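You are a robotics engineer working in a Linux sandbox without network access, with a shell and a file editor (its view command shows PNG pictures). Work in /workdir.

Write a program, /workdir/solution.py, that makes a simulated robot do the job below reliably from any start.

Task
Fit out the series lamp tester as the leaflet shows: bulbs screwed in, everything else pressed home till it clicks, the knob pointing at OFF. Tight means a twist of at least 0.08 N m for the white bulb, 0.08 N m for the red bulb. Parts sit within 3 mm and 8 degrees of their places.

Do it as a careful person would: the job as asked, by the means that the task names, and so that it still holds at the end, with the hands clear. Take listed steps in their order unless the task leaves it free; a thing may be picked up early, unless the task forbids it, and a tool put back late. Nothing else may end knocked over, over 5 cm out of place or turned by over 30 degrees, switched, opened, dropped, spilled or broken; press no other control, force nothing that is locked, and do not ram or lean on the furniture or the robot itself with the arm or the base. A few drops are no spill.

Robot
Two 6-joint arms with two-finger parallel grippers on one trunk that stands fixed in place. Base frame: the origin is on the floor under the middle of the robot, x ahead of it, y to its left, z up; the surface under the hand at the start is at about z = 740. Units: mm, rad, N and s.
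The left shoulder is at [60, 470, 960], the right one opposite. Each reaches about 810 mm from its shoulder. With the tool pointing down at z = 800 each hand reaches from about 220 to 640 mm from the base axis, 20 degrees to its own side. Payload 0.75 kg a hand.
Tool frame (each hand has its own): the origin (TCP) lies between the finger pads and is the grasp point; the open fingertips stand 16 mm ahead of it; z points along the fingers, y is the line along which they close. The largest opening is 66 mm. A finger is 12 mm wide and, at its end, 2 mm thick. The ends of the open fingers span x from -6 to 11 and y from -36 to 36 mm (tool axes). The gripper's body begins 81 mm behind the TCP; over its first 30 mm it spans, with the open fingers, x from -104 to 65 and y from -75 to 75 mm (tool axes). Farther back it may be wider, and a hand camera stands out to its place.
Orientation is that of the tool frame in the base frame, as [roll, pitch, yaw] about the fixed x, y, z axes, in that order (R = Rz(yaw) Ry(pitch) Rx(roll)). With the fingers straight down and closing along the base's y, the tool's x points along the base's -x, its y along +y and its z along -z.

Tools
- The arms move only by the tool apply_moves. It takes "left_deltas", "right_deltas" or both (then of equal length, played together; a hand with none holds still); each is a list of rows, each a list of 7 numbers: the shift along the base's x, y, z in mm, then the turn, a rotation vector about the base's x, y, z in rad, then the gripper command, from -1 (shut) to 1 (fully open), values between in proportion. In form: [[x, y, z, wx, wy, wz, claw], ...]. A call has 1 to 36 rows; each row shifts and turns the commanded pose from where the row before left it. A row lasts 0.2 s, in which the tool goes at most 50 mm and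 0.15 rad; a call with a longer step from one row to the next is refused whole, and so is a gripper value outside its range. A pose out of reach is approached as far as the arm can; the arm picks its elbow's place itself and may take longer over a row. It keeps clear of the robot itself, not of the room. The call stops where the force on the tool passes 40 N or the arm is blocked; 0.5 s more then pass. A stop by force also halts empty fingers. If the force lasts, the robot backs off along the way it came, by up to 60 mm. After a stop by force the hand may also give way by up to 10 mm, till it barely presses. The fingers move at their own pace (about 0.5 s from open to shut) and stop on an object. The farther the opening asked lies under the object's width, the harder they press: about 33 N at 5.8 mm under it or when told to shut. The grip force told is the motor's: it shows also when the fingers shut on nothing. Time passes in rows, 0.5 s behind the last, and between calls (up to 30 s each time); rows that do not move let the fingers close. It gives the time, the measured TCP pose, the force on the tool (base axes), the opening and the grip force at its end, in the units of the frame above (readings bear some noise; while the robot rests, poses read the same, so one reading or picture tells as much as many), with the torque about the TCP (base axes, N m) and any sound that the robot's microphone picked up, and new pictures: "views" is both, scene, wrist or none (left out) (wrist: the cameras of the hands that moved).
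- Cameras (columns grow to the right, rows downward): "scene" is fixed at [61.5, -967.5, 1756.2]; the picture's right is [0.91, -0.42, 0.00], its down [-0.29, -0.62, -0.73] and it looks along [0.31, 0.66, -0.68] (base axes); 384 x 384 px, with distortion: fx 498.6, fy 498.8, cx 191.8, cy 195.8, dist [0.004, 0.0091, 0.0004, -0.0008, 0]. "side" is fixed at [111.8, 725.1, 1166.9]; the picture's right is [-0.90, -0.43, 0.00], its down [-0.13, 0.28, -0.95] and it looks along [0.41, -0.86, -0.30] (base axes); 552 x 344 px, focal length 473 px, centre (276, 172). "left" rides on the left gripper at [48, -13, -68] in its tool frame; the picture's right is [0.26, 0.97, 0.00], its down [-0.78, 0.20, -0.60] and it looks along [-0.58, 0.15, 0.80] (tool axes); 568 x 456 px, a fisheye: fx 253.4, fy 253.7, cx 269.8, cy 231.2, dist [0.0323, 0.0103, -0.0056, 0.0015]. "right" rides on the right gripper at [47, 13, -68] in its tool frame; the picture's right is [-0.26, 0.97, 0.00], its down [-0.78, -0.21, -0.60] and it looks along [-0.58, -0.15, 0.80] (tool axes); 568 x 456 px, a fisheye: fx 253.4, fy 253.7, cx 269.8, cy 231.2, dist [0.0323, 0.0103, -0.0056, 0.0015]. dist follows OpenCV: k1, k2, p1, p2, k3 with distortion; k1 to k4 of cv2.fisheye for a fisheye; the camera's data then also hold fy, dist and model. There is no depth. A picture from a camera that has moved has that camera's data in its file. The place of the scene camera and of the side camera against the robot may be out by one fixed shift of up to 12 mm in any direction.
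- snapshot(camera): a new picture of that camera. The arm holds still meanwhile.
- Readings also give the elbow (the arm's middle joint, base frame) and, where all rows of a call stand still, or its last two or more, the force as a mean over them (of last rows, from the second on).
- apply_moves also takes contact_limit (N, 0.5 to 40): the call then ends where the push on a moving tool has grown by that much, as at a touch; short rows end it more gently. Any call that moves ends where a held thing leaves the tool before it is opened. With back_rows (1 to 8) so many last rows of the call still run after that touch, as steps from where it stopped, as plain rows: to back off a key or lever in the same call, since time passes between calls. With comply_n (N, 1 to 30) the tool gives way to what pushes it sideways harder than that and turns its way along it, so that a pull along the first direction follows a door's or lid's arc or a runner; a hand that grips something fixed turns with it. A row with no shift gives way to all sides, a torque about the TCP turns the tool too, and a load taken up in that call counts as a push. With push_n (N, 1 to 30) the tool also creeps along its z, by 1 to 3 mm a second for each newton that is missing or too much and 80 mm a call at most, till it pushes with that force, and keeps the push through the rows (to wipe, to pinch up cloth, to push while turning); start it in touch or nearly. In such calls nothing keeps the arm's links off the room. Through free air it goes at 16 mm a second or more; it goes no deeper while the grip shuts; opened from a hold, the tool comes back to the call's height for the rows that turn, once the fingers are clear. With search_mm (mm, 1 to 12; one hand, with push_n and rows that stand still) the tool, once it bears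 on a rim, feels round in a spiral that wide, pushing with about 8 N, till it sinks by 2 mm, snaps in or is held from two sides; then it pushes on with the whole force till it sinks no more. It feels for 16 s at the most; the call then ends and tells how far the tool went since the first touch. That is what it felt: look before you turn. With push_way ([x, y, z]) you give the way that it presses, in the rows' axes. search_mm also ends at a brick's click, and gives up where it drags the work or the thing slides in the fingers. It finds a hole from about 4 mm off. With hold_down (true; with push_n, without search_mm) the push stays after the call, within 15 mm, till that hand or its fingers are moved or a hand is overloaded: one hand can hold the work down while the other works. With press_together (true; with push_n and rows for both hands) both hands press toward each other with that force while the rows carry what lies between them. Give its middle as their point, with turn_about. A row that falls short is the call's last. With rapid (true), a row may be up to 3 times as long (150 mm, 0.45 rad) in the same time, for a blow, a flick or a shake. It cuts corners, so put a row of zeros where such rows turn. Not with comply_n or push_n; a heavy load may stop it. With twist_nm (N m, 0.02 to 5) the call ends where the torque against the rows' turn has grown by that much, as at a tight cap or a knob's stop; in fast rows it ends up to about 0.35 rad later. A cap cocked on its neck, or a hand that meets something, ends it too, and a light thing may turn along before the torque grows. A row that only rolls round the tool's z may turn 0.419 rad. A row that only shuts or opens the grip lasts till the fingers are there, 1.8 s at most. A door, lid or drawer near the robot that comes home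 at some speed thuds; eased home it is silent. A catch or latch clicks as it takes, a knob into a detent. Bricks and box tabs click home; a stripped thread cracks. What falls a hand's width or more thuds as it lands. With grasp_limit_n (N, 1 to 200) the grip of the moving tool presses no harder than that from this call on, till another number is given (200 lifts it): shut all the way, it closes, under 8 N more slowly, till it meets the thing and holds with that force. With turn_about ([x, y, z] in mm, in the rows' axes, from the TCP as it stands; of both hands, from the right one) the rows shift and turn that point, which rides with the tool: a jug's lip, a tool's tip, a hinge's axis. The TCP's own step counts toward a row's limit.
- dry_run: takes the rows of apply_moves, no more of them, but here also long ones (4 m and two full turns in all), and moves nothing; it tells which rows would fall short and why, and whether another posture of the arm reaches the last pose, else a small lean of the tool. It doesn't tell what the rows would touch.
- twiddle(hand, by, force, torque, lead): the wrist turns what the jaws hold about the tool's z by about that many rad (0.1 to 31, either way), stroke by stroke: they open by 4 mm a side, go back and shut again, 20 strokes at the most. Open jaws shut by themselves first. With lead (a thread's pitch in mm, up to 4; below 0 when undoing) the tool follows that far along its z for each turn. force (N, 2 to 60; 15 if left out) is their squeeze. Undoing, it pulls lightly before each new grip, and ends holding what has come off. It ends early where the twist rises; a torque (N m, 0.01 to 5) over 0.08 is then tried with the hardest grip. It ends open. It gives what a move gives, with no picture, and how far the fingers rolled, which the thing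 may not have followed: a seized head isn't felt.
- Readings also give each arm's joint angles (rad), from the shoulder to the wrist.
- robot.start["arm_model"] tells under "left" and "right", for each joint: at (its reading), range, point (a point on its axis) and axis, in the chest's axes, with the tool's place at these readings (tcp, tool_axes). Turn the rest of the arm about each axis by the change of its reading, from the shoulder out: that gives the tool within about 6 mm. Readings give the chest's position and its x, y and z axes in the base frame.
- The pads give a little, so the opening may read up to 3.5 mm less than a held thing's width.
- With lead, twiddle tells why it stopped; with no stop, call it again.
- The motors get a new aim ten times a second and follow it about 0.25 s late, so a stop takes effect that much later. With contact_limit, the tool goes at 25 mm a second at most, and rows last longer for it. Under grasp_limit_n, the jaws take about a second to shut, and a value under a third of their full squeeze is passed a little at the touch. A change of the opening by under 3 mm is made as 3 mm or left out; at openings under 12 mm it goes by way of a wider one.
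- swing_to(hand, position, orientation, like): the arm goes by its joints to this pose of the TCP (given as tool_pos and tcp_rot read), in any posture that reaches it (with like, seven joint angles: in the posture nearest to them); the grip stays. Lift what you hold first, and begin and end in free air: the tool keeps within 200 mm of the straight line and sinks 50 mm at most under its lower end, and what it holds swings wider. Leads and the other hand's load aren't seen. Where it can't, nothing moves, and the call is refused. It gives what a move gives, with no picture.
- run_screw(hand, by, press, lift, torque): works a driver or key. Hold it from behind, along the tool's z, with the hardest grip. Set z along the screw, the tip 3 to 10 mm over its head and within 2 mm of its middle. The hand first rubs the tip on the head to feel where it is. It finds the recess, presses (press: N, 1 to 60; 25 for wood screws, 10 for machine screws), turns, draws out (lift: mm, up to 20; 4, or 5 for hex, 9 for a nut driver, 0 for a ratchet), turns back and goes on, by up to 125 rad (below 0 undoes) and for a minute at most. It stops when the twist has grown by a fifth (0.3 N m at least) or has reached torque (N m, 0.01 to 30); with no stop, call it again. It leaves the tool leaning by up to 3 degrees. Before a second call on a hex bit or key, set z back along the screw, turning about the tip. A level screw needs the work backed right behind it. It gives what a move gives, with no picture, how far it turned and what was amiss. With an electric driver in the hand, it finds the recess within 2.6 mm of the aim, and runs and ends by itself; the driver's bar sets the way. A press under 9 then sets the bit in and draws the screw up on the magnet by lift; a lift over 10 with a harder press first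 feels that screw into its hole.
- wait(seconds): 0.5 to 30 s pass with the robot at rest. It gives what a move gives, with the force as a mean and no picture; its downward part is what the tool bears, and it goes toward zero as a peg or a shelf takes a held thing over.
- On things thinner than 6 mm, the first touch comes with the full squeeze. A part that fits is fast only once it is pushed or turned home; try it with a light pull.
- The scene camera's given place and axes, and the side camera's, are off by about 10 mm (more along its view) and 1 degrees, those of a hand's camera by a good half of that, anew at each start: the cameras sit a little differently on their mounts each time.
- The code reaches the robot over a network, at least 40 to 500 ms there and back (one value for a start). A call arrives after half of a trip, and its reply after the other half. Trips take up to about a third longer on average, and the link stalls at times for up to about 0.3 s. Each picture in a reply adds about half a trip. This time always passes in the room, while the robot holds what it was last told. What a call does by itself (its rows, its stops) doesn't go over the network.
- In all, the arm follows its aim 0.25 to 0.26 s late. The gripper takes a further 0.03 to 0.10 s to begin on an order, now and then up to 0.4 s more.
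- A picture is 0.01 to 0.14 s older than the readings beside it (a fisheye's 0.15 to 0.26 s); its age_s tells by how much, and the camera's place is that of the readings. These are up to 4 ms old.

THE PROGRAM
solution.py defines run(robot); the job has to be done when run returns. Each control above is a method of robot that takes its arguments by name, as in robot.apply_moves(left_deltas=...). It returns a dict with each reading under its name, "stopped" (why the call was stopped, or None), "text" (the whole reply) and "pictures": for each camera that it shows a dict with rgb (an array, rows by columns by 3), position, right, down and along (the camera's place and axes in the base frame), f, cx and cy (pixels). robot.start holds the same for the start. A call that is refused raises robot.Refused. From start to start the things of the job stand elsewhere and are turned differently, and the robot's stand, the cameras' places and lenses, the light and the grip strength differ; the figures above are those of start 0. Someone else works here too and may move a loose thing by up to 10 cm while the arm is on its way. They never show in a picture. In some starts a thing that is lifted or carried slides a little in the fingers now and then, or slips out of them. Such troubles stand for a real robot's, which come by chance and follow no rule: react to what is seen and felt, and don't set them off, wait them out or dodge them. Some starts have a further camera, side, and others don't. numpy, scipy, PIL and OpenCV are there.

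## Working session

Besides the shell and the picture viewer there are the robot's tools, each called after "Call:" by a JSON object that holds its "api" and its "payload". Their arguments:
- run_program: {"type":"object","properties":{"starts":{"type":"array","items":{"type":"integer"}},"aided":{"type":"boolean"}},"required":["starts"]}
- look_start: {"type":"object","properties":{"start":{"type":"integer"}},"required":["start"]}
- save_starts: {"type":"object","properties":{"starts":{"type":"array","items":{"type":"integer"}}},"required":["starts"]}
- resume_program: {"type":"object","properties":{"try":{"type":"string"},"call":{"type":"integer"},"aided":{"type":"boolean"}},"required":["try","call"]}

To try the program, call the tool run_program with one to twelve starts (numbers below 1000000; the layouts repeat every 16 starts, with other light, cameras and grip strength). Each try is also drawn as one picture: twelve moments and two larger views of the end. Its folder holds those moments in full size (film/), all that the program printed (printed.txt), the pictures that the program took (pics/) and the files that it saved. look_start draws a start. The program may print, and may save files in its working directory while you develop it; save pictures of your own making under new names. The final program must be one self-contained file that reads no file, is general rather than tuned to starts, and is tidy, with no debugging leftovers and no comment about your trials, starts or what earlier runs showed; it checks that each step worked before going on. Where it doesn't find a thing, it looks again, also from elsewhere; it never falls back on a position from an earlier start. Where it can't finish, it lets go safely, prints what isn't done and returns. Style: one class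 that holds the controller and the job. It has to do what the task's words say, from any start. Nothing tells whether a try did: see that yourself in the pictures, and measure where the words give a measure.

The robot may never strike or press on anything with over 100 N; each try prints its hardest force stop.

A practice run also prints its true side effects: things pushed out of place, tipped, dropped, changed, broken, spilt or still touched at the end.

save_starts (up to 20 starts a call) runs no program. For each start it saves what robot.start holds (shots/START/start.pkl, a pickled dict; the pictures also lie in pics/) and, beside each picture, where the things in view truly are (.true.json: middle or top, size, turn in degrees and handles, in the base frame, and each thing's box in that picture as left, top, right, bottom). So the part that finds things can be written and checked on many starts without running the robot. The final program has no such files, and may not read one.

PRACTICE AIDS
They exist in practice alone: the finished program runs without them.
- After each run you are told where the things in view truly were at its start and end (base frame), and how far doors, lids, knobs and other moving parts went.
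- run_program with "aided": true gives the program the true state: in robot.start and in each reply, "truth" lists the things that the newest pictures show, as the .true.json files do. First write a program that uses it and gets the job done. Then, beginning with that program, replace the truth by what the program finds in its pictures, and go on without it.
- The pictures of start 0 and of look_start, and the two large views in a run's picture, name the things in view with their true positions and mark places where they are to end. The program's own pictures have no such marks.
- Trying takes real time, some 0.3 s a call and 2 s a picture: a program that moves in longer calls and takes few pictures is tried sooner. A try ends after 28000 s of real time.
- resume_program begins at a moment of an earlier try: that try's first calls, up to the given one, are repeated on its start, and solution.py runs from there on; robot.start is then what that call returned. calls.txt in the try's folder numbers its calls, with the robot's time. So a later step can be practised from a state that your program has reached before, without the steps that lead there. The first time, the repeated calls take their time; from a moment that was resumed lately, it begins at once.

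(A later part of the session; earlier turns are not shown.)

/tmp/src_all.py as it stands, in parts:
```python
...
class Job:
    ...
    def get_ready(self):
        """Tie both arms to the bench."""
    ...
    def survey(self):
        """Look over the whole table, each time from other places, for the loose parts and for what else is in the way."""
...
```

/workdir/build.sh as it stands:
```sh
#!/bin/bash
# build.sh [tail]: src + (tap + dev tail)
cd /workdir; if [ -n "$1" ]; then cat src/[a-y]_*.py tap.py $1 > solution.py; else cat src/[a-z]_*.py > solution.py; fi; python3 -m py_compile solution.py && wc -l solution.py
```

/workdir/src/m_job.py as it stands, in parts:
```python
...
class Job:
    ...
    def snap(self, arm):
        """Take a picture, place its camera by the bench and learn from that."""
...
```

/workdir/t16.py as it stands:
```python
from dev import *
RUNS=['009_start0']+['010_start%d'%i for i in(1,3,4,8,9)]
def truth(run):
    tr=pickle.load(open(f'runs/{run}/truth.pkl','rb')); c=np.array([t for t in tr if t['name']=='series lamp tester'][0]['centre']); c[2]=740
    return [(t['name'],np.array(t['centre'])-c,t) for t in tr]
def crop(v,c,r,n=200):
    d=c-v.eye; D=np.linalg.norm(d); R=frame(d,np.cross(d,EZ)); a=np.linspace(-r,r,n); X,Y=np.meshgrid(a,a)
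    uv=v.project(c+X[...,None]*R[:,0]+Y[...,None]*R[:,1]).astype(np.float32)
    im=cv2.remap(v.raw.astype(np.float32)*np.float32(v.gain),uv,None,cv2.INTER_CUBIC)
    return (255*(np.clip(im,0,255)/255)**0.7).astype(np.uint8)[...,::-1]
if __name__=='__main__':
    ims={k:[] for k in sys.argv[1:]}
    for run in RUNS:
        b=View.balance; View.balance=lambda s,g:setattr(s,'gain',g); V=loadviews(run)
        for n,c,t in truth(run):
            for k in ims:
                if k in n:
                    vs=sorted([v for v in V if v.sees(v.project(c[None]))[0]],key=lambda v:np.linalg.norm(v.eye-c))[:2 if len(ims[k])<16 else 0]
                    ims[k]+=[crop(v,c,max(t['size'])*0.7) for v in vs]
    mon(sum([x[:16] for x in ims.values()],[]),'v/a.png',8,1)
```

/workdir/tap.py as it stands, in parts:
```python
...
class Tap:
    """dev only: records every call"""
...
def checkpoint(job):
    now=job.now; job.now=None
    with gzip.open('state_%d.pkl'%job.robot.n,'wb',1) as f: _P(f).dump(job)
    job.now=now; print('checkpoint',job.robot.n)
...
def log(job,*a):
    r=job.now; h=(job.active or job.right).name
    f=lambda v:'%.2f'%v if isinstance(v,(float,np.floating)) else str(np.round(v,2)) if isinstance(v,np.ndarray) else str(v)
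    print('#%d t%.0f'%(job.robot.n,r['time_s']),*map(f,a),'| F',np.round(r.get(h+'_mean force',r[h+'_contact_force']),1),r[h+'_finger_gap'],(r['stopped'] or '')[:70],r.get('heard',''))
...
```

Call:
{"api": "run_program", "payload": {"starts": [0,1,4], "aided": true}}

```text
start 0: the program ran to its end; ended at 701 s after 357 calls; force stops 0; side effects: none; picture: runs/020_start0/film.png
truly, at the start (base frame, mm): white bulb middle [590.0, 219.0, 769.0], turned 25.0 degrees; red bulb middle [674.0, 241.0, 768.0], turned 176.0 degrees; china fuse carrier middle [670.0, -437.0, 757.0], turned -90.0 degrees; china fuse carrier middle [630.0, -365.0, 768.0], turned -90.0 degrees; yellow test capacitor middle [476.0, 186.0, 762.0], turned -76.0 degrees; blue test capacitor middle [415.0, 66.0, 760.0], turned 128.0 degrees; green test capacitor middle [389.0, 131.0, 757.0], turned 4.0 degrees; black shorting link middle [625.0, -310.0, 768.0], turned 12.0 degrees; black shorting link middle [444.0, -431.0, 753.0], turned -1.0 degrees; black shorting link middle [598.0, -407.0, 755.0], turned 175.0 degrees; regulator knob middle [501.0, -359.0, 758.0], turned -144.0 degrees; orange neon lens middle [526.0, -438.0, 748.0], turned 96.0 degrees; series lamp tester middle [560.0, -65.0, 782.0], turned -90.0 degrees; tester job board middle [560.0, -65.0, 753.0], turned -90.0 degrees
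truly, at the end (base frame, mm): white bulb middle [590.0, 219.0, 769.0], turned 25.0 degrees; red bulb middle [674.0, 241.0, 768.0], turned 176.0 degrees; china fuse carrier middle [670.0, -437.0, 757.0], turned -90.0 degrees; china fuse carrier middle [630.0, -365.0, 768.0], turned -90.0 degrees; yellow test capacitor middle [476.0, 186.0, 762.0], turned -76.0 degrees; blue test capacitor middle [414.0, 66.0, 760.0], turned 127.0 degrees; green test capacitor middle [389.0, 131.0, 757.0], turned 4.0 degrees; black shorting link middle [625.0, -310.0, 768.0], turned 12.0 degrees; black shorting link middle [513.0, -110.0, 810.0], turned 91.0 degrees; black shorting link middle [548.0, -109.0, 810.0], turned 90.0 degrees; regulator knob middle [505.0, -183.0, 802.0], turned -89.0 degrees; orange neon lens middle [564.0, -67.0, 801.0], turned -170.0 degrees; tester leaflet middle [836.0, 9.0, 873.0], turned -91.0 degrees; series lamp tester middle [560.0, -64.0, 782.0], turned -90.0 degrees; yellow duster middle [622.0, 456.0, 764.0], its own corners [[674.0, 423.0, 741.0], [706.0, 523.0, 747.0], [615.0, 536.0, 770.0], [549.0, 311.0, 749.0]], 21% lying open; tester job board middle [560.0, -65.0, 753.0], turned -90.0 degrees
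#333 t659 TROUBLE there is no way to take it | F [-6.   1.3  2.2] 65.6  
#341 t673 TROUBLE there is no way to take it | F [-6.3  1.5  2.2] 65.6  
#349 t687 TROUBLE there is no way to take it | F [-6.2  1.7  1.9] 65.6  
#357 t701 TROUBLE there is no way to take it | F [-5.6  1.4  1.8] 65.6  
Not done: the link (there is no way to take it).
INCOMPLETE MB 295 cpu 51 t 700.7

start 1: the program ran to its end; ended at 577 s after 290 calls; force stops 0; side effects: none; picture: runs/020_start1/film.png
truly, at the start (base frame, mm): white bulb middle [721.0, 347.0, 760.0], turned -145.0 degrees; red bulb middle [729.0, 464.0, 760.0], turned 144.0 degrees; china fuse carrier middle [588.0, -275.0, 760.0], turned -105.0 degrees; china fuse carrier middle [575.0, -181.0, 760.0], turned 70.0 degrees; yellow test capacitor middle [362.0, 228.0, 752.0], turned 73.0 degrees; blue test capacitor middle [328.0, 353.0, 755.0], turned -57.0 degrees; green test capacitor middle [509.0, 438.0, 766.0], turned 57.0 degrees; black shorting link middle [469.0, -187.0, 755.0], turned -25.0 degrees; black shorting link middle [517.0, -240.0, 755.0], turned -160.0 degrees; black shorting link middle [653.0, -157.0, 746.0], turned 16.0 degrees; regulator knob middle [422.0, -264.0, 758.0], turned -64.0 degrees; orange neon lens middle [420.0, -220.0, 757.0], turned -90.0 degrees; series lamp tester middle [510.0, 85.0, 782.0], turned -90.0 degrees; tester job board middle [510.0, 85.0, 753.0], turned -90.0 degrees; blue work t-shirt middle [477.0, -412.0, 784.0], its own corners (two of the hem, then the upper outer ends) [[383.0, -420.0, 743.0], [487.0, -394.0, 742.0], [396.0, -537.0, 752.0], [409.0, -353.0, 741.0]], the middle of its top edge [586.0, -444.0, 744.0], 12% lying open
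truly, at the end (base frame, mm): white bulb middle [721.0, 347.0, 760.0], turned -145.0 degrees; red bulb middle [729.0, 464.0, 760.0], turned 144.0 degrees; china fuse carrier middle [589.0, -275.0, 760.0], turned -105.0 degrees; china fuse carrier middle [575.0, -181.0, 760.0], turned 70.0 degrees; yellow test capacitor middle [362.0, 228.0, 752.0], turned 73.0 degrees; blue test capacitor middle [328.0, 353.0, 755.0], turned -57.0 degrees; green test capacitor middle [509.0, 439.0, 766.0], turned 57.0 degrees; black shorting link middle [498.0, 40.0, 810.0], turned 90.0 degrees; black shorting link middle [463.0, 40.0, 810.0], turned 90.0 degrees; black shorting link middle [653.0, -157.0, 746.0], turned 16.0 degrees; regulator knob middle [455.0, -33.0, 802.0], turned -93.0 degrees; orange neon lens middle [514.0, 82.0, 801.0], turned 158.0 degrees; blue work t-shirt middle [477.0, -412.0, 784.0], its own corners (two of the hem, then the upper outer ends) [[383.0, -420.0, 743.0], [487.0, -394.0, 742.0], [396.0, -537.0, 752.0], [409.0, -353.0, 741.0]], the middle of its top edge [586.0, -444.0, 744.0], 12% lying open; series lamp tester middle [510.0, 85.0, 782.0], turned -90.0 degrees; tester leaflet middle [790.0, 85.0, 873.0], turned -90.0 degrees; tester job board middle [510.0, 85.0, 753.0], turned -90.0 degrees
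#278 t556 TROUBLE there is no way to take it | F [-7.6 -6.6  0.8] 0.0  
#282 t563 TROUBLE there is no way to take it | F [ 9.7  3.9 -1.2] 0.0  
#286 t569 TROUBLE there is no way to take it | F [-7.1 -6.2  1.2] 0.0  
#290 t576 TROUBLE there is no way to take it | F [ 5.   1.9 -1.3] 0.0  
Not done: the link (there is no way to take it).
INCOMPLETE MB 293 cpu 36 t 576.4

start 4: the program ran to its end; ended at 824 s after 383 calls; force stops 0; side effects: none; picture: runs/020_start4/film.png
truly, at the start (base frame, mm): white bulb middle [595.0, 302.0, 768.0], turned 135.0 degrees; red bulb middle [590.0, 369.0, 768.0], turned 165.0 degrees; china fuse carrier middle [680.0, -227.0, 760.0], turned 4.0 degrees; china fuse carrier middle [711.0, -288.0, 752.0], turned 16.0 degrees; yellow test capacitor middle [366.0, 241.0, 753.0], turned 18.0 degrees; blue test capacitor middle [492.0, 298.0, 764.0], turned -100.0 degrees; green test capacitor middle [417.0, 385.0, 762.0], turned 130.0 degrees; black shorting link middle [641.0, -272.0, 768.0], turned 65.0 degrees; black shorting link middle [488.0, -344.0, 751.0], turned -98.0 degrees; black shorting link middle [433.0, -268.0, 755.0], turned 141.0 degrees; regulator knob middle [547.0, -315.0, 758.0], turned -109.0 degrees; orange neon lens middle [475.0, -296.0, 757.0], turned -102.0 degrees; series lamp tester middle [560.0, 35.0, 782.0], turned -90.0 degrees; tester job board middle [560.0, 35.0, 753.0], turned -90.0 degrees
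truly, at the end (base frame, mm): white bulb middle [595.0, 302.0, 768.0], turned 135.0 degrees; red bulb middle [590.0, 369.0, 768.0], turned 165.0 degrees; china fuse carrier middle [680.0, -227.0, 760.0], turned 4.0 degrees; china fuse carrier middle [711.0, -288.0, 752.0], turned 16.0 degrees; yellow test capacitor middle [366.0, 241.0, 753.0], turned 18.0 degrees; blue test capacitor middle [492.0, 298.0, 764.0], turned -100.0 degrees; green test capacitor middle [417.0, 385.0, 762.0], turned 130.0 degrees; black shorting link middle [641.0, -272.0, 768.0], turned 65.0 degrees; black shorting link middle [513.0, -10.0, 810.0], turned 90.0 degrees; black shorting link middle [548.0, -10.0, 810.0], turned 90.0 degrees; regulator knob middle [505.0, -83.0, 802.0], turned -90.0 degrees; orange neon lens middle [564.0, 32.0, 801.0], turned -9.0 degrees; tester leaflet middle [816.0, 63.0, 873.0], turned -92.0 degrees; series lamp tester middle [560.0, 35.0, 782.0], turned -90.0 degrees; tester job board middle [560.0, 35.0, 753.0], turned -90.0 degrees; yellow duster middle [622.0, 556.0, 764.0], its own corners [[674.0, 523.0, 741.0], [706.0, 623.0, 747.0], [615.0, 636.0, 770.0], [549.0, 411.0, 749.0]], 21% lying open
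#358 t760 TROUBLE there is no way to take it | F [-7.1  3.2  0.8] 65.8  
#366 t780 TROUBLE there is no way to take it | F [-3.   1.3  1. ] 65.8  
#375 t803 TROUBLE there is no way to take it | F [-0.4  0.3  1.2] 65.8  
#383 t824 TROUBLE there is no way to take it | F [-9.3  4.3  0.5] 65.8  
Not done: the link (there is no way to take it).
INCOMPLETE MB 306 cpu 61 t 824.2
```

```bash
cd /workdir && cut -c1-210 runs/020_start0/log.txt | head -130
```

```text
checkpoint 73
== lens [ 4. -3.] MB 295 cpu 16
#78 t156 inspected [('lens', np.float64(0.56))] (err [ 0. -0.  1.] tilt 1/0) | F [-7.8 -0.4  0.5] 65.6  
#78 t156 plan 1.31 right [-0.03 -0.51 -0.86] [True] | F [-7.8 -0.4  0.5] 65.6  
#80 t160 before the grip [ 0.3  -0.27  0.56  0.    0.   -0.  ] 0.71 0.88 0.59 | F [ 5.2  1.4 -2.4] 30.6  
#83 t164 at the grip [-0.35  0.25 -0.24] 0.01 | F [-0.9 -0.6  1. ] 30.6  
#84 t166 gap 16.70 18 | F [-0.3 -0.1  0.7] 16.7  
#86 t168 in hand [ 0.55 -0.46 -1.63  0.01 -0.   -0.  ] 0.53 or [-0.99 -0.22  1.25 -0.   -0.36  0.  ] 0.27 0.60 (err [1. 1. 2.] tilt 1/0) | F [ 4.4  1.1 -2.3] 16.7  
#88 t172 in hand [-0.1  -0.17  0.36  0.    0.01 -0.  ] 0.23 or [-4.81 -0.71 11.55  0.   -0.49 -0.  ] 0.12 0.48 (err [-2.  0.  1.] tilt 1/1) | F [-4.7 -4.6  0.3] 16.7  
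#90 t174 in hand [-0.08 -0.07  0.16 -0.    0.    0.  ] 0.24 or [-1.77 -0.86  8.41  0.   -0.49 -0.  ] 0.06 0.44 (err [-1. -0.  0.] tilt 0/0) | F [0.3 0.5 1.6] 16.7  
#91 t176 touch [-0.45 -0.42  7.87] | F [-7.  -4.6  7.7] 16.7  
#92 t184 wiggled [0.09 0.24 3.18] | F [-0.5  0.3  4.5] 16.7  
#93 t185 push 7 3 [0.08 0.18 2.21] 0.01 | F [-5.7 -3.5 10.5] 16.7  
#94 t187 push 11 4.40 [-0.01  0.21  2.21] 0.01 | F [-5.3 -3.8 10.7] 16.7  
#95 t188 push 15 9.50 [0.18 0.31 1.81] 0.01 | F [-2.8 -1.4 14.6] 16.7  
#96 t190 eased [-0.01  0.24  3.57] | F [-0.2  0.   1.1] 16.7  
#98 t192 press with right [ 0.3   0.17 -0.94] 0.01 3.57 | F [-0.4  0.5 -2.8] 41.8  
#103 t199 tip on [-0.34  1.22  2.03] 0.00 | F [-4.9 -3.9  2.7] 0.0  
#104 t200 push 10 6 [0.25 1.53 1.53] 0.00 | F [-3.6 -2.9  9.2] 0.0  
#105 t202 push 14 10.50 [0.56 2.15 0.88] 0.01 | F [ 0.8  0.7 13.3] 0.0  
#106 t204 push 18 14.30 [0.51 1.59 0.2 ] 0.01 | F [-0.8 -1.  18.3] 0.0  snap
#112 t215 confirm 0.17 1.20 0.86 0.51 0.53 (err [-0. -0. -0.] tilt 1/0) | F [ 0.4 -0.2  1.2] 0.0  
checkpoint 112
== knob [ -55. -118.] MB 295 cpu 17
#116 t222 inspected [('knob', np.float64(0.24)), ('link', np.float64(0.09))] (err [-0. -0. -0.] tilt 1/0 yaw -56/-54) | F [ 3.5  2.8 -2.2] 0.0  
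#118 t227 inspected [('knob', np.float64(0.25)), ('link', np.float64(0.08))] (err [-0. -0. -1.] tilt 1/0 yaw -56/-54) | F [ 3.3  1.5 -1.7] 0.0  
#118 t227 plan 1.18 right [ 0.01 -0.02 -1.  ] [True] | F [ 3.3  1.5 -1.7] 0.0  
#120 t231 before the grip [ 0.18  0.18  0.13 -0.01 -0.    0.01] 0.56 0.63 0.59 | F [-4.  -0.6  0.5] 43.9  
#123 t235 at the grip [-1.    0.84  0.52] 0.01 | F [-3.6 -0.9  1.1] 43.9  
#124 t236 gap 30.90 31 | F [-3.2 -0.9  1.1] 30.9  
#126 t238 in hand [-1.83 -0.66 -0.12  0.    0.04 -0.01] 0.35 or [-11.4   -0.76  12.18   0.    -0.16   0.  ] 0.13 0.59 (err [-1. -0. -1.] tilt 4/0 yaw -54/-54) | F [ 0.3 -0.  -2.2] 30.9  
#128 t242 in hand [-0.15 -0.04  0.13 -0.   -0.   -0.  ] 0.36 or [-8.79 -1.92  9.78  0.01  0.06 -0.01] 0.28 0.61 (err [-1.  0. -1.] tilt 0/4 yaw 0/1) | F [-4.  -2.4  0.7] 30.9  
#130 t243 in hand [-0.08 -0.02  0.15 -0.   -0.   -0.  ] 0.36 or [-8.91 -0.01 11.54  0.01 -0.26 -0.  ] 0.15 0.59 (err [-1.  0. -1.] tilt 0/3 yaw 0/1) | F [0.6 0.2 1.3] 30.9  
#131 t245 touch [ 0.13 -1.05 12.47] | F [-2.8 -2.8  7.4] 30.9  
#132 t253 wiggled [ 0.84 -0.55 12.41] | F [-1.8 -1.3  7.3] 30.9  
#133 t261 wiggled [ 1.42 -0.29 12.33] | F [-0.   0.1  8.8] 30.9  
#134 t269 wiggled [ 0.94 -0.54 12.44] | F [-2.2 -1.6  4.2] 30.9  
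#137 t271 in hand [-0.02 -0.01 -0.07  0.   -0.01 -0.  ] 0.34 or [-9.17 -0.05 11.37  0.01 -0.29 -0.  ] 0.16 0.59 (err [-1.  0. -1.] tilt 2/5 yaw -0/1) | F [ 0.4 -0.  -2.4] 30.9  
#139 t274 touch [-0.5   1.15 10.88] | F [-2.1 -1.2  4.2] 30.9  
#140 t282 wiggled [-0.93  1.92  5.37] | F [ 0.2  0.8 -0.1] 30.9  
#141 t284 push 7 3 [-0.45 -0.13  1.27] 0.01 | F [-3.3 -2.4  6.3] 30.9  
#142 t285 push 11 7.40 [-0.35 -0.02  0.77] 0.01 | F [-2.8 -2.2 10.5] 30.9  
#143 t287 push 15 12.10 [-0.3   0.07  0.17] 0.01 | F [-3.9 -2.6 15.6] 30.9  
#144 t288 eased [-1.42  2.06  0.9 ] | F [-1.4 -1.2  2.3] 30.9  
#146 t291 press with right [ 0.  0. -1.] 0.00 3.00 | F [ 0.4  0.5 -2.9] 54.7  
#151 t301 tip on [-0.06  0.83  3.04] 0.00 | F [-1.1 -1.   1.6] 0.0  
#152 t303 push 10 6 [-0.24  0.76  1.12] 0.01 | F [-0.   0.1  7.4] 0.0  
#153 t305 push 14 12.70 [ 0.04  0.6  -0.05] 0.00 | F [ 0.8 -0.  14.7] 0.0  snap
#159 t314 confirm 0.41 0.87 3.59 0.61 0.66 (err [-0.  0. -1.] tilt 4/0 yaw 1/1) | F [-6.6 -1.5  0. ] 0.0  
checkpoint 159
== link [-12. -45.] MB 295 cpu 19
#163 t324 inspected [('link', np.float64(0.33))] (err [-1. -1. -0.] tilt 89/90) | F [ 5.1  2.4 -2.3] 0.0  
#163 t324 plan 1.60 right [-0.04 -0.24 -0.97] [True] | F [ 5.1  2.4 -2.3] 0.0  
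#165 t328 before the grip [-0.43  0.    0.18 -0.   -0.    0.  ] 0.47 0.74 0.64 | F [-6.5 -1.6  0.6] 46.2  
#171 t336 at the grip [-0.48  0.29  0.32] 0.01 | F [-0.  -0.1 -2.2] 46.2  
#172 t337 gap 32.00 33 | F [-1.4 -0.3 -0.2] 32.0  
#174 t339 in hand [-0.9   0.17 -2.91 -0.   -0.03  0.01] 0.46 or [-8.51 -0.12  8.99 -0.   -0.49  0.01] 0.16 0.64 (err [-0. -1.  0.] tilt 91/90) | F [ 1.5  0.2 -2.4] 32.0  
#174 t339 TROUBLE it can't be brought there as it is held | F [ 1.5  0.2 -2.4] 32.0  
#176 t343 in hand [ 0.14 -0.1  -0.16  0.    0.   -0.  ] 0.34 or [-7.22 -0.19 11.41  0.   -0.36  0.  ] 0.12 0.72 (err [-1. -0. -0.] tilt 90/89) | F [0.4 0.  1.2] 32.0  
#178 t346 set down [-190.   -220.      6.35] [ 0.86  0.84 -0.61] | F [ 0.1 -0.2  4.6] 32.0  
#185 t357 inspected [('link', np.float64(0.47))] (err [-1. -0.  0.] tilt 91/90) | F [-3.7 -0.5  0.8] 56.8  
#185 t357 plan 1.42 right [ 0.01 -0.51 -0.86] [True] | F [-3.7 -0.5  0.8] 56.8  
#188 t366 before the grip [-0.03 -0.32  0.15 -0.   -0.    0.01] 0.45 0.80 0.66 | F [-1.1 -1.1  1.3] 45.9  
#191 t370 at the grip [-0.8  -0.51 -0.74] 0.01 | F [ 0.  -0.4 -2.6] 45.9  
#192 t371 gap 32.00 33 | F [ 0.2 -0.5 -0.7] 32.0  
#194 t373 in hand [-1.61  0.56 -1.67 -0.   -0.04 -0.01] 0.49 or [-5.63  0.45  6.57  0.01  0.47  0.  ] 0.28 0.67 (err [-2.  0.  0.] tilt 89/90) | F [ 2.9  2.2 -2.5] 32.0  
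#196 t379 in hand [-0.1  -0.12  0.22 -0.    0.01  0.  ] 0.20 or [-0.15 -0.38  0.35 -0.    0.02  0.  ] 0.20 0.35 (err [-0. -0. -0.] tilt 1/2) | F [-2.4 -2.9  1. ] 32.0  
#198 t381 in hand [-0.06 -0.08  0.06  0.    0.    0.  ] 0.15 or [-9.43 -0.2  -1.07 -0.01 -0.01  0.01] 0.01 0.30 (err [-0.  0. -0.] tilt 0/2) | F [ 0.3 -0.2  1.7] 32.0  
#200 t384 touch [-0.26 -0.    9.84] | F [-0.4 -1.3  2. ] 32.0  
#201 t386 push 7 3 [0.58 0.58 2.6 ] 0.01 | F [-3.1 -3.3  8.1] 32.0  
#202 t388 push 11 5.60 [0.8  0.77 2.49] 0.01 | F [-3.6 -2.6 10.7] 32.0  
#203 t389 push 15 10.50 [0.82 0.86 2.32] 0.01 | F [-1.5 -1.9 14.9] 32.0  
#204 t390 eased [0.41 1.   2.87] | F [-1.8 -0.6  0.9] 32.0  
#206 t393 press with right [ 0.17  0.   -0.98] 0.00 3.00 | F [ 3.6  3.8 -2.8] 56.8  
#213 t404 tip on [0.29 0.12 3.42] 0.01 | F [-0.1  0.4  1.8] 0.0  
#214 t405 push 10 6 [0.71 0.24 2.12] 0.01 | F [ 1.3  1.  11.4] 0.0  
#215 t407 push 14 8.00 [0.59 0.14 2.22] 0.01 | F [-3.1 -2.  10.2] 0.0  
#216 t408 push 18 15.30 [0.36 0.1  1.15] 0.00 | F [-2.  -1.5 16.8] 0.0  snap
#222 t418 confirm 0.17 1.05 0.52 0.52 0.29 (err [0. 0. 0.] tilt 0/0) | F [ 5.6  1.1 -2.5] 0.0  
checkpoint 222
== link [-47. -45.] MB 295 cpu 26
#226 t428 inspected [('link', np.float64(0.36))] (err [-1. -1.  0.] tilt 116/113) | F [0.2 0.2 1.4] 0.0  
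#226 t428 plan 2.32 right [-0.03  0.44 -0.9 ] [True, False, False, False, False, False] | F [0.2 0.2 1.4] 0.0  
#228 t433 before the grip [ 0.21  0.03 -0.05  0.    0.   -0.01] 0.40 0.83 0.57 | F [0.7 0.1 1.7] 46.2  
#231 t438 at the grip [-0.11  0.65  1.1 ] 0.00 | F [-0.2 -0.   2.4] 46.2  
#232 t439 gap 32.00 33 | F [0.1 0.1 2.4] 32.0  
#234 t441 in hand [-0.57  0.73 -0.36 -0.   -0.05  0.  ] 0.44 or [-9.53  0.56 11.96 -0.01 -0.03 -0.01] 0.26 0.57 (err [-0. -1.  0.] tilt 113/113) | F [ 0.1  0.1 -3.1] 32.0  
#236 t449 in hand [-0.21  0.08  0.47  0.   -0.01  0.  ] 0.25 or [-0.26  0.05  0.56  0.   -0.01  0.  ] 0.25 0.26 (err [-0.  0. -0.] tilt 1/0) | F [-1.5 -2.   1.6] 32.0  
#238 t451 in hand [-0.01  0.07  0.    0.    0.    0.  ] 0.20 or [-0.4  -0.43  0.68 -0.   -0.04  0.  ] 0.21 0.38 (err [-0. -0. -1.] tilt 1/1) | F [-1.4 -2.6  1.9] 32.0  
#240 t454 touch [-0.77  0.16  9.74] | F [-1.  -2.3  2.5] 32.0  
#241 t455 push 7 3 [0.51 0.3  2.38] 0.01 | F [-1.5 -2.3  7.6] 32.0  
#242 t457 push 11 7.30 [0.74 0.93 2.  ] 0.01 | F [-1.4 -1.4 11.2] 32.0  
#243 t458 push 15 11.20 [0.66 0.98 1.52] 0.01 | F [-0.4 -1.5 15.5] 32.0  
#244 t460 eased [-0.11  0.78  2.68] | F [-1.2 -1.   0.4] 32.0  
#246 t462 press with right [ 0.  0. -1.] 0.00 3.00 | F [ 2.   2.9 -3.5] 56.8  
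#253 t474 tip on [ 0.38 -0.82  1.27] 0.00 | F [-1.7 -1.6  2.9] 0.0  
#254 t476 push 10 6 [ 0.58 -0.82  0.97] 0.00 | F [-5.1 -4.4  7.7] 0.0  
#255 t478 push 14 12.40 [ 0.67 -0.68  0.76] 0.00 | F [ 0.3  0.5 16.3] 0.0  
#256 t479 push 18 14.50 [ 0.68 -1.41 -0.23] 0.00 | F [-1.8 -2.  16.6] 0.0  snap
#262 t490 confirm 0.28 0.92 1.31 0.53 0.33 (err [ 0.  1. -0.] tilt 1/0) | F [-8.2 -3.  -0.2] 0.0  
checkpoint 262
== link [-82. -45.] MB 295 cpu 30
#267 t507 inspected [('link', np.float64(0.08))] (err [202. 167. -48.] tilt 170/0) | F [ 0.4 -0.4  1.1] 65.6  
#269 t512 inspected [('link', np.float64(0.08))] (err [202. 168. -48.] tilt 170/0) | F [0.4 0.  1.4] 65.6  
#271 t515 inspected [('link', np.float64(0.08))] (err [202. 168. -48.] tilt 164/0) | F [-3.7  2.   1. ] 65.6  
#271 t515 plan inf left [-0.95 -0.18 -0.27] [] | F [-3.7  2.   1. ] 65.6  
#271 t515 TROUBLE there is no way to take it | F [-3.7  2.   1. ] 65.6  
#275 t521 inspected [('link', np.float64(0.09))] (err [202. 167. -48.] tilt 170/0) | F [-4.9  1.1  1.8] 65.6  
#277 t525 inspected [('link', np.float64(0.09))] (err [202. 168. -48.] tilt 170/0) | F [ 6.8 -4.4 -1.8] 65.6  
#279 t529 inspected [('link', np.float64(0.09))] (err [202. 168. -48.] tilt 170/0) | F [-6.8  1.6  1.6] 65.6  
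#279 t529 plan inf left [-0.98 -0.13 -0.14] [] | F [-6.8  1.6  1.6] 65.6  
#279 t529 TROUBLE there is no way to take it | F [-6.8  1.6  1.6] 65.6  
#283 t536 inspected [('link', np.float64(0.08))] (err [204. 168. -47.] tilt 172/0) | F [ 0.2 -0.5  1.3] 65.6  
#285 t540 inspected [('link', np.float64(0.09))] (err [202. 168. -48.] tilt 170/0) | F [-5.3  3.   1. ] 65.6  
#287 t545 inspected [('link', np.float64(0.08))] (err [202. 168. -47.] tilt 165/0) | F [-6.8  2.   1.2] 65.6  
#299 t584 inspected [('link', np.float64(0.05))] (err [209. 179. -52.] tilt 92/0) | F [-1.5  0.4  1.5] 65.6  
#301 t592 inspected [('link', np.float64(0.03))] (err [208. 166. -46.] tilt 165/0) | F [ 4.8 -2.4 -2.3] 65.6  
#303 t598 inspected [('link', np.float64(0.05))] (err [200. 166. -53.] tilt 83/0) | F [ 6.1 -3.4 -2.2] 65.6  
#313 t621 inspected [('link', np.float64(0.1))] (err [203. 167. -50.] tilt 162/0) | F [ 8.6 -4.9 -1.1] 65.6  
#315 t627 inspected [('link', np.float64(0.1))] (err [206. 166. -59.] tilt 94/0) | F [ 6.2 -3.9 -1.9] 65.6  
#317 t632 inspected [('link', np.float64(0.09))] (err [202. 168. -48.] tilt 165/0) | F [-5.7  1.2  1.8] 65.6  
#317 t632 plan inf left [-0.96 -0.14 -0.25] [] | F [-5.7  1.2  1.8] 65.6  
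#317 t632 TROUBLE there is no way to take it | F [-5.7  1.2  1.8] 65.6  
#321 t639 inspected [('link', np.float64(0.09))] (err [201. 168. -48.] tilt 171/0) | F [-0.2  0.4  1.2] 65.6  
#323 t642 inspected [('link', np.float64(0.08))] (err [202. 168. -48.] tilt 170/0) | F [-5.2  3.1  0.7] 65.6  
#325 t645 inspected [('link', np.float64(0.09))] (err [202. 168. -48.] tilt 171/0) | F [-6.4  1.6  2.2] 65.6  
#325 t645 plan inf left [-0.98 -0.13 -0.14] [] | F [-6.4  1.6  2.2] 65.6  
#325 t645 TROUBLE there is no way to take it | F [-6.4  1.6  2.2] 65.6  
#329 t653 inspected [('link', np.float64(0.09))] (err [202. 168. -48.] tilt 171/0) | F [0.6 0.3 1.3] 65.6  
#331 t656 inspected [('link', np.float64(0.08))] (err [202. 168. -48.] tilt 169/0) | F [-4.   1.9  1.1] 65.6  
```

```bash
cd /workdir && cat > lg.sh <<'EOF'
#!/bin/bash
# lg.sh run [pattern]
grep -E "${2:-^==|inspected|plan|TROUBLE|confirm|Not done|Error|DONE|INCOMPL}" runs/$1/log.txt | sed -E 's/np.float64//g; s/\| F .*\] [0-9.]+ / /; s/ +/ /g; s/\[ /[/g' | cut -c1-${3:-150}
EOF
chmod +x lg.sh; ./lg.sh 020_start1 | head -40; ./lg.sh 020_start4 | head -50
```

```text
== lens [4. -3.] MB 293 cpu 16
#80 t171 inspected [('lens', (0.47))] (err [-0. -0. 1.] tilt 4/0) 
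#80 t171 plan 1.37 right [-0.6 0.28 -0.75] [True] 
#116 t240 confirm 0.37 0.32 3.01 0.41 0.61 (err [-0. -0. -1.] tilt 3/0) 
== knob [-55. -118.] MB 293 cpu 18
#121 t256 inspected [('knob', 0.0), ('link', 0.0)] 
#123 t259 inspected [('knob', 0.0), ('link', 0.0)] 
#126 t269 inspected [('knob', 0.0), ('link', 0.0)] 
#136 t285 inspected [('knob', (0.26)), ('link', (0.09))] (err [-0. -1. -0.] tilt 5/0 yaw 39/27) 
#138 t290 inspected [('knob', (0.32)), ('link', (0.11))] (err [-0. -0. 0.] tilt 3/0 yaw 28/27) 
#138 t290 plan 1.22 right [0.05 -0.01 -1. ] [True] 
#180 t358 confirm 0.71 0.07 5.11 0.50 0.58 (err [-0. 1. -2.] tilt 4/0 yaw -3/-3) 
== link [-12. -45.] MB 293 cpu 21
#184 t368 inspected [('link', (0.31))] (err [-0. -0. 0.] tilt 92/90) 
#184 t368 plan 1.60 right [0.31 0.66 -0.68] [True] 
#218 t438 confirm 0.23 0.87 0.90 0.58 0.48 (err [0. 0. -0.] tilt 1/0) 
== link [-47. -45.] MB 293 cpu 23
#222 t447 inspected [('link', (0.38))] (err [0. -0. 0.] tilt 91/90) 
#222 t447 plan 1.42 right [0.17 -0.48 -0.86] [True] 
#258 t518 confirm 0.63 1.06 0.89 0.50 0.42 (err [0. 0. 0.] tilt 1/0) 
== link [-82. -45.] MB 293 cpu 26
#262 t528 inspected [('link', (0.48))] (err [-0. -0. 0.] tilt 91/90) 
#262 t528 plan inf left [0.01 -0.02 1. ] [] 
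#262 t528 TROUBLE there is no way to take it 
#266 t536 inspected [('link', (0.48))] (err [-0. -1. 0.] tilt 93/90) 
#266 t536 plan inf left [0.01 -0.04 1. ] [] 
#266 t536 TROUBLE there is no way to take it 
#270 t542 inspected [('link', (0.5))] (err [-0. -0. -0.] tilt 92/90) 
#270 t542 plan inf left [0.01 -0.04 1. ] [] 
#270 t542 TROUBLE there is no way to take it 
#274 t549 inspected [('link', (0.51))] (err [-0. -0. -0.] tilt 93/90) 
#274 t549 plan inf left [0.01 -0.05 1. ] [] 
#274 t549 TROUBLE there is no way to take it 
#278 t556 inspected [('link', (0.5))] (err [0. -1. -0.] tilt 93/90) 
#278 t556 plan inf left [0.01 -0.05 1. ] [] 
#278 t556 TROUBLE there is no way to take it 
#282 t563 inspected [('link', (0.5))] (err [-0. -0. -0.] tilt 92/90) 
#282 t563 plan inf left [0. -0.04 1. ] [] 
#282 t563 TROUBLE there is no way to take it 
#286 t569 inspected [('link', (0.51))] (err [-0. -0. -0.] tilt 93/90) 
== lens [4. -3.] MB 294 cpu 16
#78 t150 inspected [('lens', (0.47))] (err [-0. -0. 1.] tilt 4/0) 
#78 t150 plan 1.34 right [0.6 -0.47 -0.65] [True] 
#102 t201 confirm 0.20 1.13 0.26 0.51 0.63 (err [-0. -0. -0.] tilt 0/0) 
== knob [-55. -118.] MB 294 cpu 18
#106 t209 inspected [('knob', (0.36)), ('link', (0.13))] (err [0. -0. 0.] tilt 3/0 yaw -18/-19) 
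#106 t209 plan 1.21 right [0.26 -0.15 -0.95] [True] 
#141 t272 confirm 0.80 0.84 4.24 0.55 0.59 (err [-0. -0. -1.] tilt 4/0 yaw -1/0) 
== link [-12. -45.] MB 294 cpu 19
#145 t281 inspected [('link', (0.4))] (err [-1. -0. 0.] tilt 92/90) 
#145 t281 plan 1.45 right [-0.34 -0.42 -0.84] [True] 
#182 t360 confirm 0.30 0.76 0.77 0.49 0.35 (err [0. -0. -0.] tilt 1/0) 
== link [-47. -45.] MB 294 cpu 22
#186 t370 inspected [('link', (0.2))] (err [4. -1. -5.] tilt 98/90) 
#188 t375 inspected [('link', (0.34))] (err [0. -0. -0.] tilt 91/90) 
#188 t375 plan 3.19 right [0.31 0.21 -0.93] [True, False, False, False, False, False] 
#225 t443 confirm 0.49 0.75 0.89 0.45 0.32 (err [0. 0. -0.] tilt 1/0) 
== link [-82. -45.] MB 294 cpu 27
#231 t462 inspected [('link', (0.04))] (err [176. 70. -56.] tilt 85/0) 
#233 t467 inspected [('link', (0.02))] (err [183. 80. -53.] tilt 175/0) 
#235 t472 inspected [('link', (0.04))] (err [177. 71. -50.] tilt 174/0) 
#245 t486 inspected [('link', (0.1))] (err [184. 121. -54.] tilt 90/0) 
#247 t488 inspected [('link', (0.08))] (err [187. 130. -53.] tilt 176/0) 
#249 t490 inspected [('link', (0.09))] (err [186. 130. -51.] tilt 175/0) 
#249 t490 plan inf left [-0.87 0.49 -0.05] [] 
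#249 t490 TROUBLE there is no way to take it 
#253 t501 inspected [('link', (0.11))] (err [189. 141. -59.] tilt 99/0) 
#255 t508 inspected [('link', (0.08))] (err [190. 142. -58.] tilt 97/0) 
#257 t516 inspected [('link', (0.08))] (err [189. 128. -60.] tilt 86/0) 
#267 t539 inspected [('link', (0.05))] (err [180. 178. -50.] tilt 174/0) 
#269 t546 inspected [('link', (0.07))] (err [183. 178. -51.] tilt 177/0) 
#271 t553 inspected [('link', (0.06))] (err [183. 191. -51.] tilt 178/0) 
#281 t578 inspected [('link', (0.08))] (err [190. 126. -62.] tilt 88/0) 
#283 t585 inspected [('link', (0.1))] (err [190. 128. -62.] tilt 85/0) 
#285 t587 inspected [('link', (0.11))] (err [190. 142. -58.] tilt 90/0) 
#285 t587 plan inf left [-0.21 0. 0.98] [] 
#285 t587 TROUBLE there is no way to take it 
#289 t597 inspected [('link', (0.12))] (err [189. 141. -58.] tilt 92/0) 
#291 t605 inspected [('link', (0.09))] (err [190. 142. -58.] tilt 89/0) 
#293 t606 inspected [('link', (0.07))] (err [189. 120. -63.] tilt 92/0) 
#337 t698 inspected [('link', (0.07))] (err [182. 123. -54.] tilt 86/0) 
#340 t709 inspected [('link', (0.05))] (err [188. 130. -52.] tilt 174/0) 
#342 t715 inspected [('link', (0.1))] (err [189. 128. -62.] tilt 93/0) 
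#342 t715 plan inf left [-0.06 0.07 1. ] [] 
#342 t715 TROUBLE there is no way to take it 
#346 t725 inspected [('link', (0.12))] (err [189. 128. -62.] tilt 89/0) 
#348 t727 inspected [('link', (0.09))] (err [191. 127. -63.] tilt 88/0) 
#350 t734 inspected [('link', (0.11))] (err [189. 141. -57.] tilt 93/0) 
#350 t734 plan inf left [-0.22 -0.05 0.97] [] 
#350 t734 TROUBLE there is no way to take it 
```

```bash
cd /workdir && cat > surv.py <<'EOF'
def run(robot):
    job=Job(Tap(robot)); V=[]; snap=job.snap
    job.get_ready()
    def keep(arm):
        v=snap(arm); V.append((arm.name,cv2.imencode('.png',v.raw)[1].tobytes(),v.camera,np.packbits(v.fingers),arm.gain,v.found)); return v
    job.snap=keep; job.survey(); del job.snap
    pickle.dump(V,open('views.pkl','wb')); pickle.dump(job.robot.all,open('truth.pkl','wb')); checkpoint(job)
EOF
./build.sh surv.py; cat t23.py; cat t21.py
```

```text
2125 solution.py
from t21 import *
out=[];ims=[];T0=time.time()
for run in RUNS:
    V=prep(run); tr=[(kindof(n),c,t) for n,c,t in truth(run) if kindof(n)]
    A=[Clues(v,B) for v in V]; o=[]
    for k,c,t in tr:
        T,f=size_up(A,K[k],c+[2,-2,1],SC,SP)
        if T is None: o.append(k+' none'); continue
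        d=np.linalg.norm(mid(k,T)-c); e=np.degrees(np.arccos(T[2,2]))-t['tilt']; W=witnesses(A,c,4)
        ok=d<3 and abs(e)<6
        if ok: out.append((run,k,T,f,t,[V.index(w.view) for w in W]))
        else: ims+=[draw(w.view,[(K[k].solid,T)]+SC,2,(c,50),[0]) for w in W]
        o.append('%s%s %.2f'%(k[:3],'' if ok else ' (%.1f %d/%d)'%(d,e,t['tilt']),f))
    print(run[4:],' '.join(o))
pickle.dump(out,open('v/parts.pkl','wb')); mon(ims,'v/a.png',8,1); print(time.time()-T0)
from t16 import *
B=bench(); K=kinds(); SC=[(B,np.eye(4))]
SP=Space().add(Space.patches(B,np.eye(4)))
def kindof(n):
    for k in K:
        if all(w in n for w in k.split()) and 'coil' not in n: return k
def prep(run):
    V=loadviews(run); casts={'left':[],'right':[]}
    for rep in range(2):
        for v in V: white_balance(v,SC,casts[v.hand])
    return V
def far(V): return [v for h in('left','right') for v in [v for v in V if v.hand==h][:12 if h=='left' else 10]]
def mid(k,T): return apply(T,np.array([0,0,(K[k].foot+K[k].top)/2]))
if __name__=='__main__':
  for run in RUNS[:int(sys.argv[1])]:
    V=prep(run); t0=time.time(); tr=[(kindof(n),c,t) for n,c,t in truth(run) if kindof(n)]
    C=[Clues(v,B) for h in('left','right') for v in [v for v in V if v.hand==h][4:12 if h=='left' else 10]]; t1=time.time()
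    for k,kind in K.items():
        o=[]
        for s in spots(C,kind,((-300,260),(-520,520)),8):
            W=witnesses(C,s,4)
            if len(W)<2: continue
            T=rough_pose(W,kind,s); cv=cover(W,kind,T[None])[0]
            vs=[w.view for w in W]; T,f=fine_pose(vs,kind,T,SC); T,sc=true_twin(vs,kind,T,SC)
            d=sorted((np.linalg.norm(mid(k,T)-c),kk,t['tilt']) for kk,c,t in tr)[0]
            o.append('%s%.2f/%.2f'%(('*%.1f,%d:'%(d[0],np.degrees(np.arccos(T[2,2]))-d[2]) if d[1]==k else d[1][:2]+':') if d[0]<20 else '',cv,f))
        print(run[4:],k[:6],' '.join(o))
    print('t',t1-t0,time.time()-t1)
```

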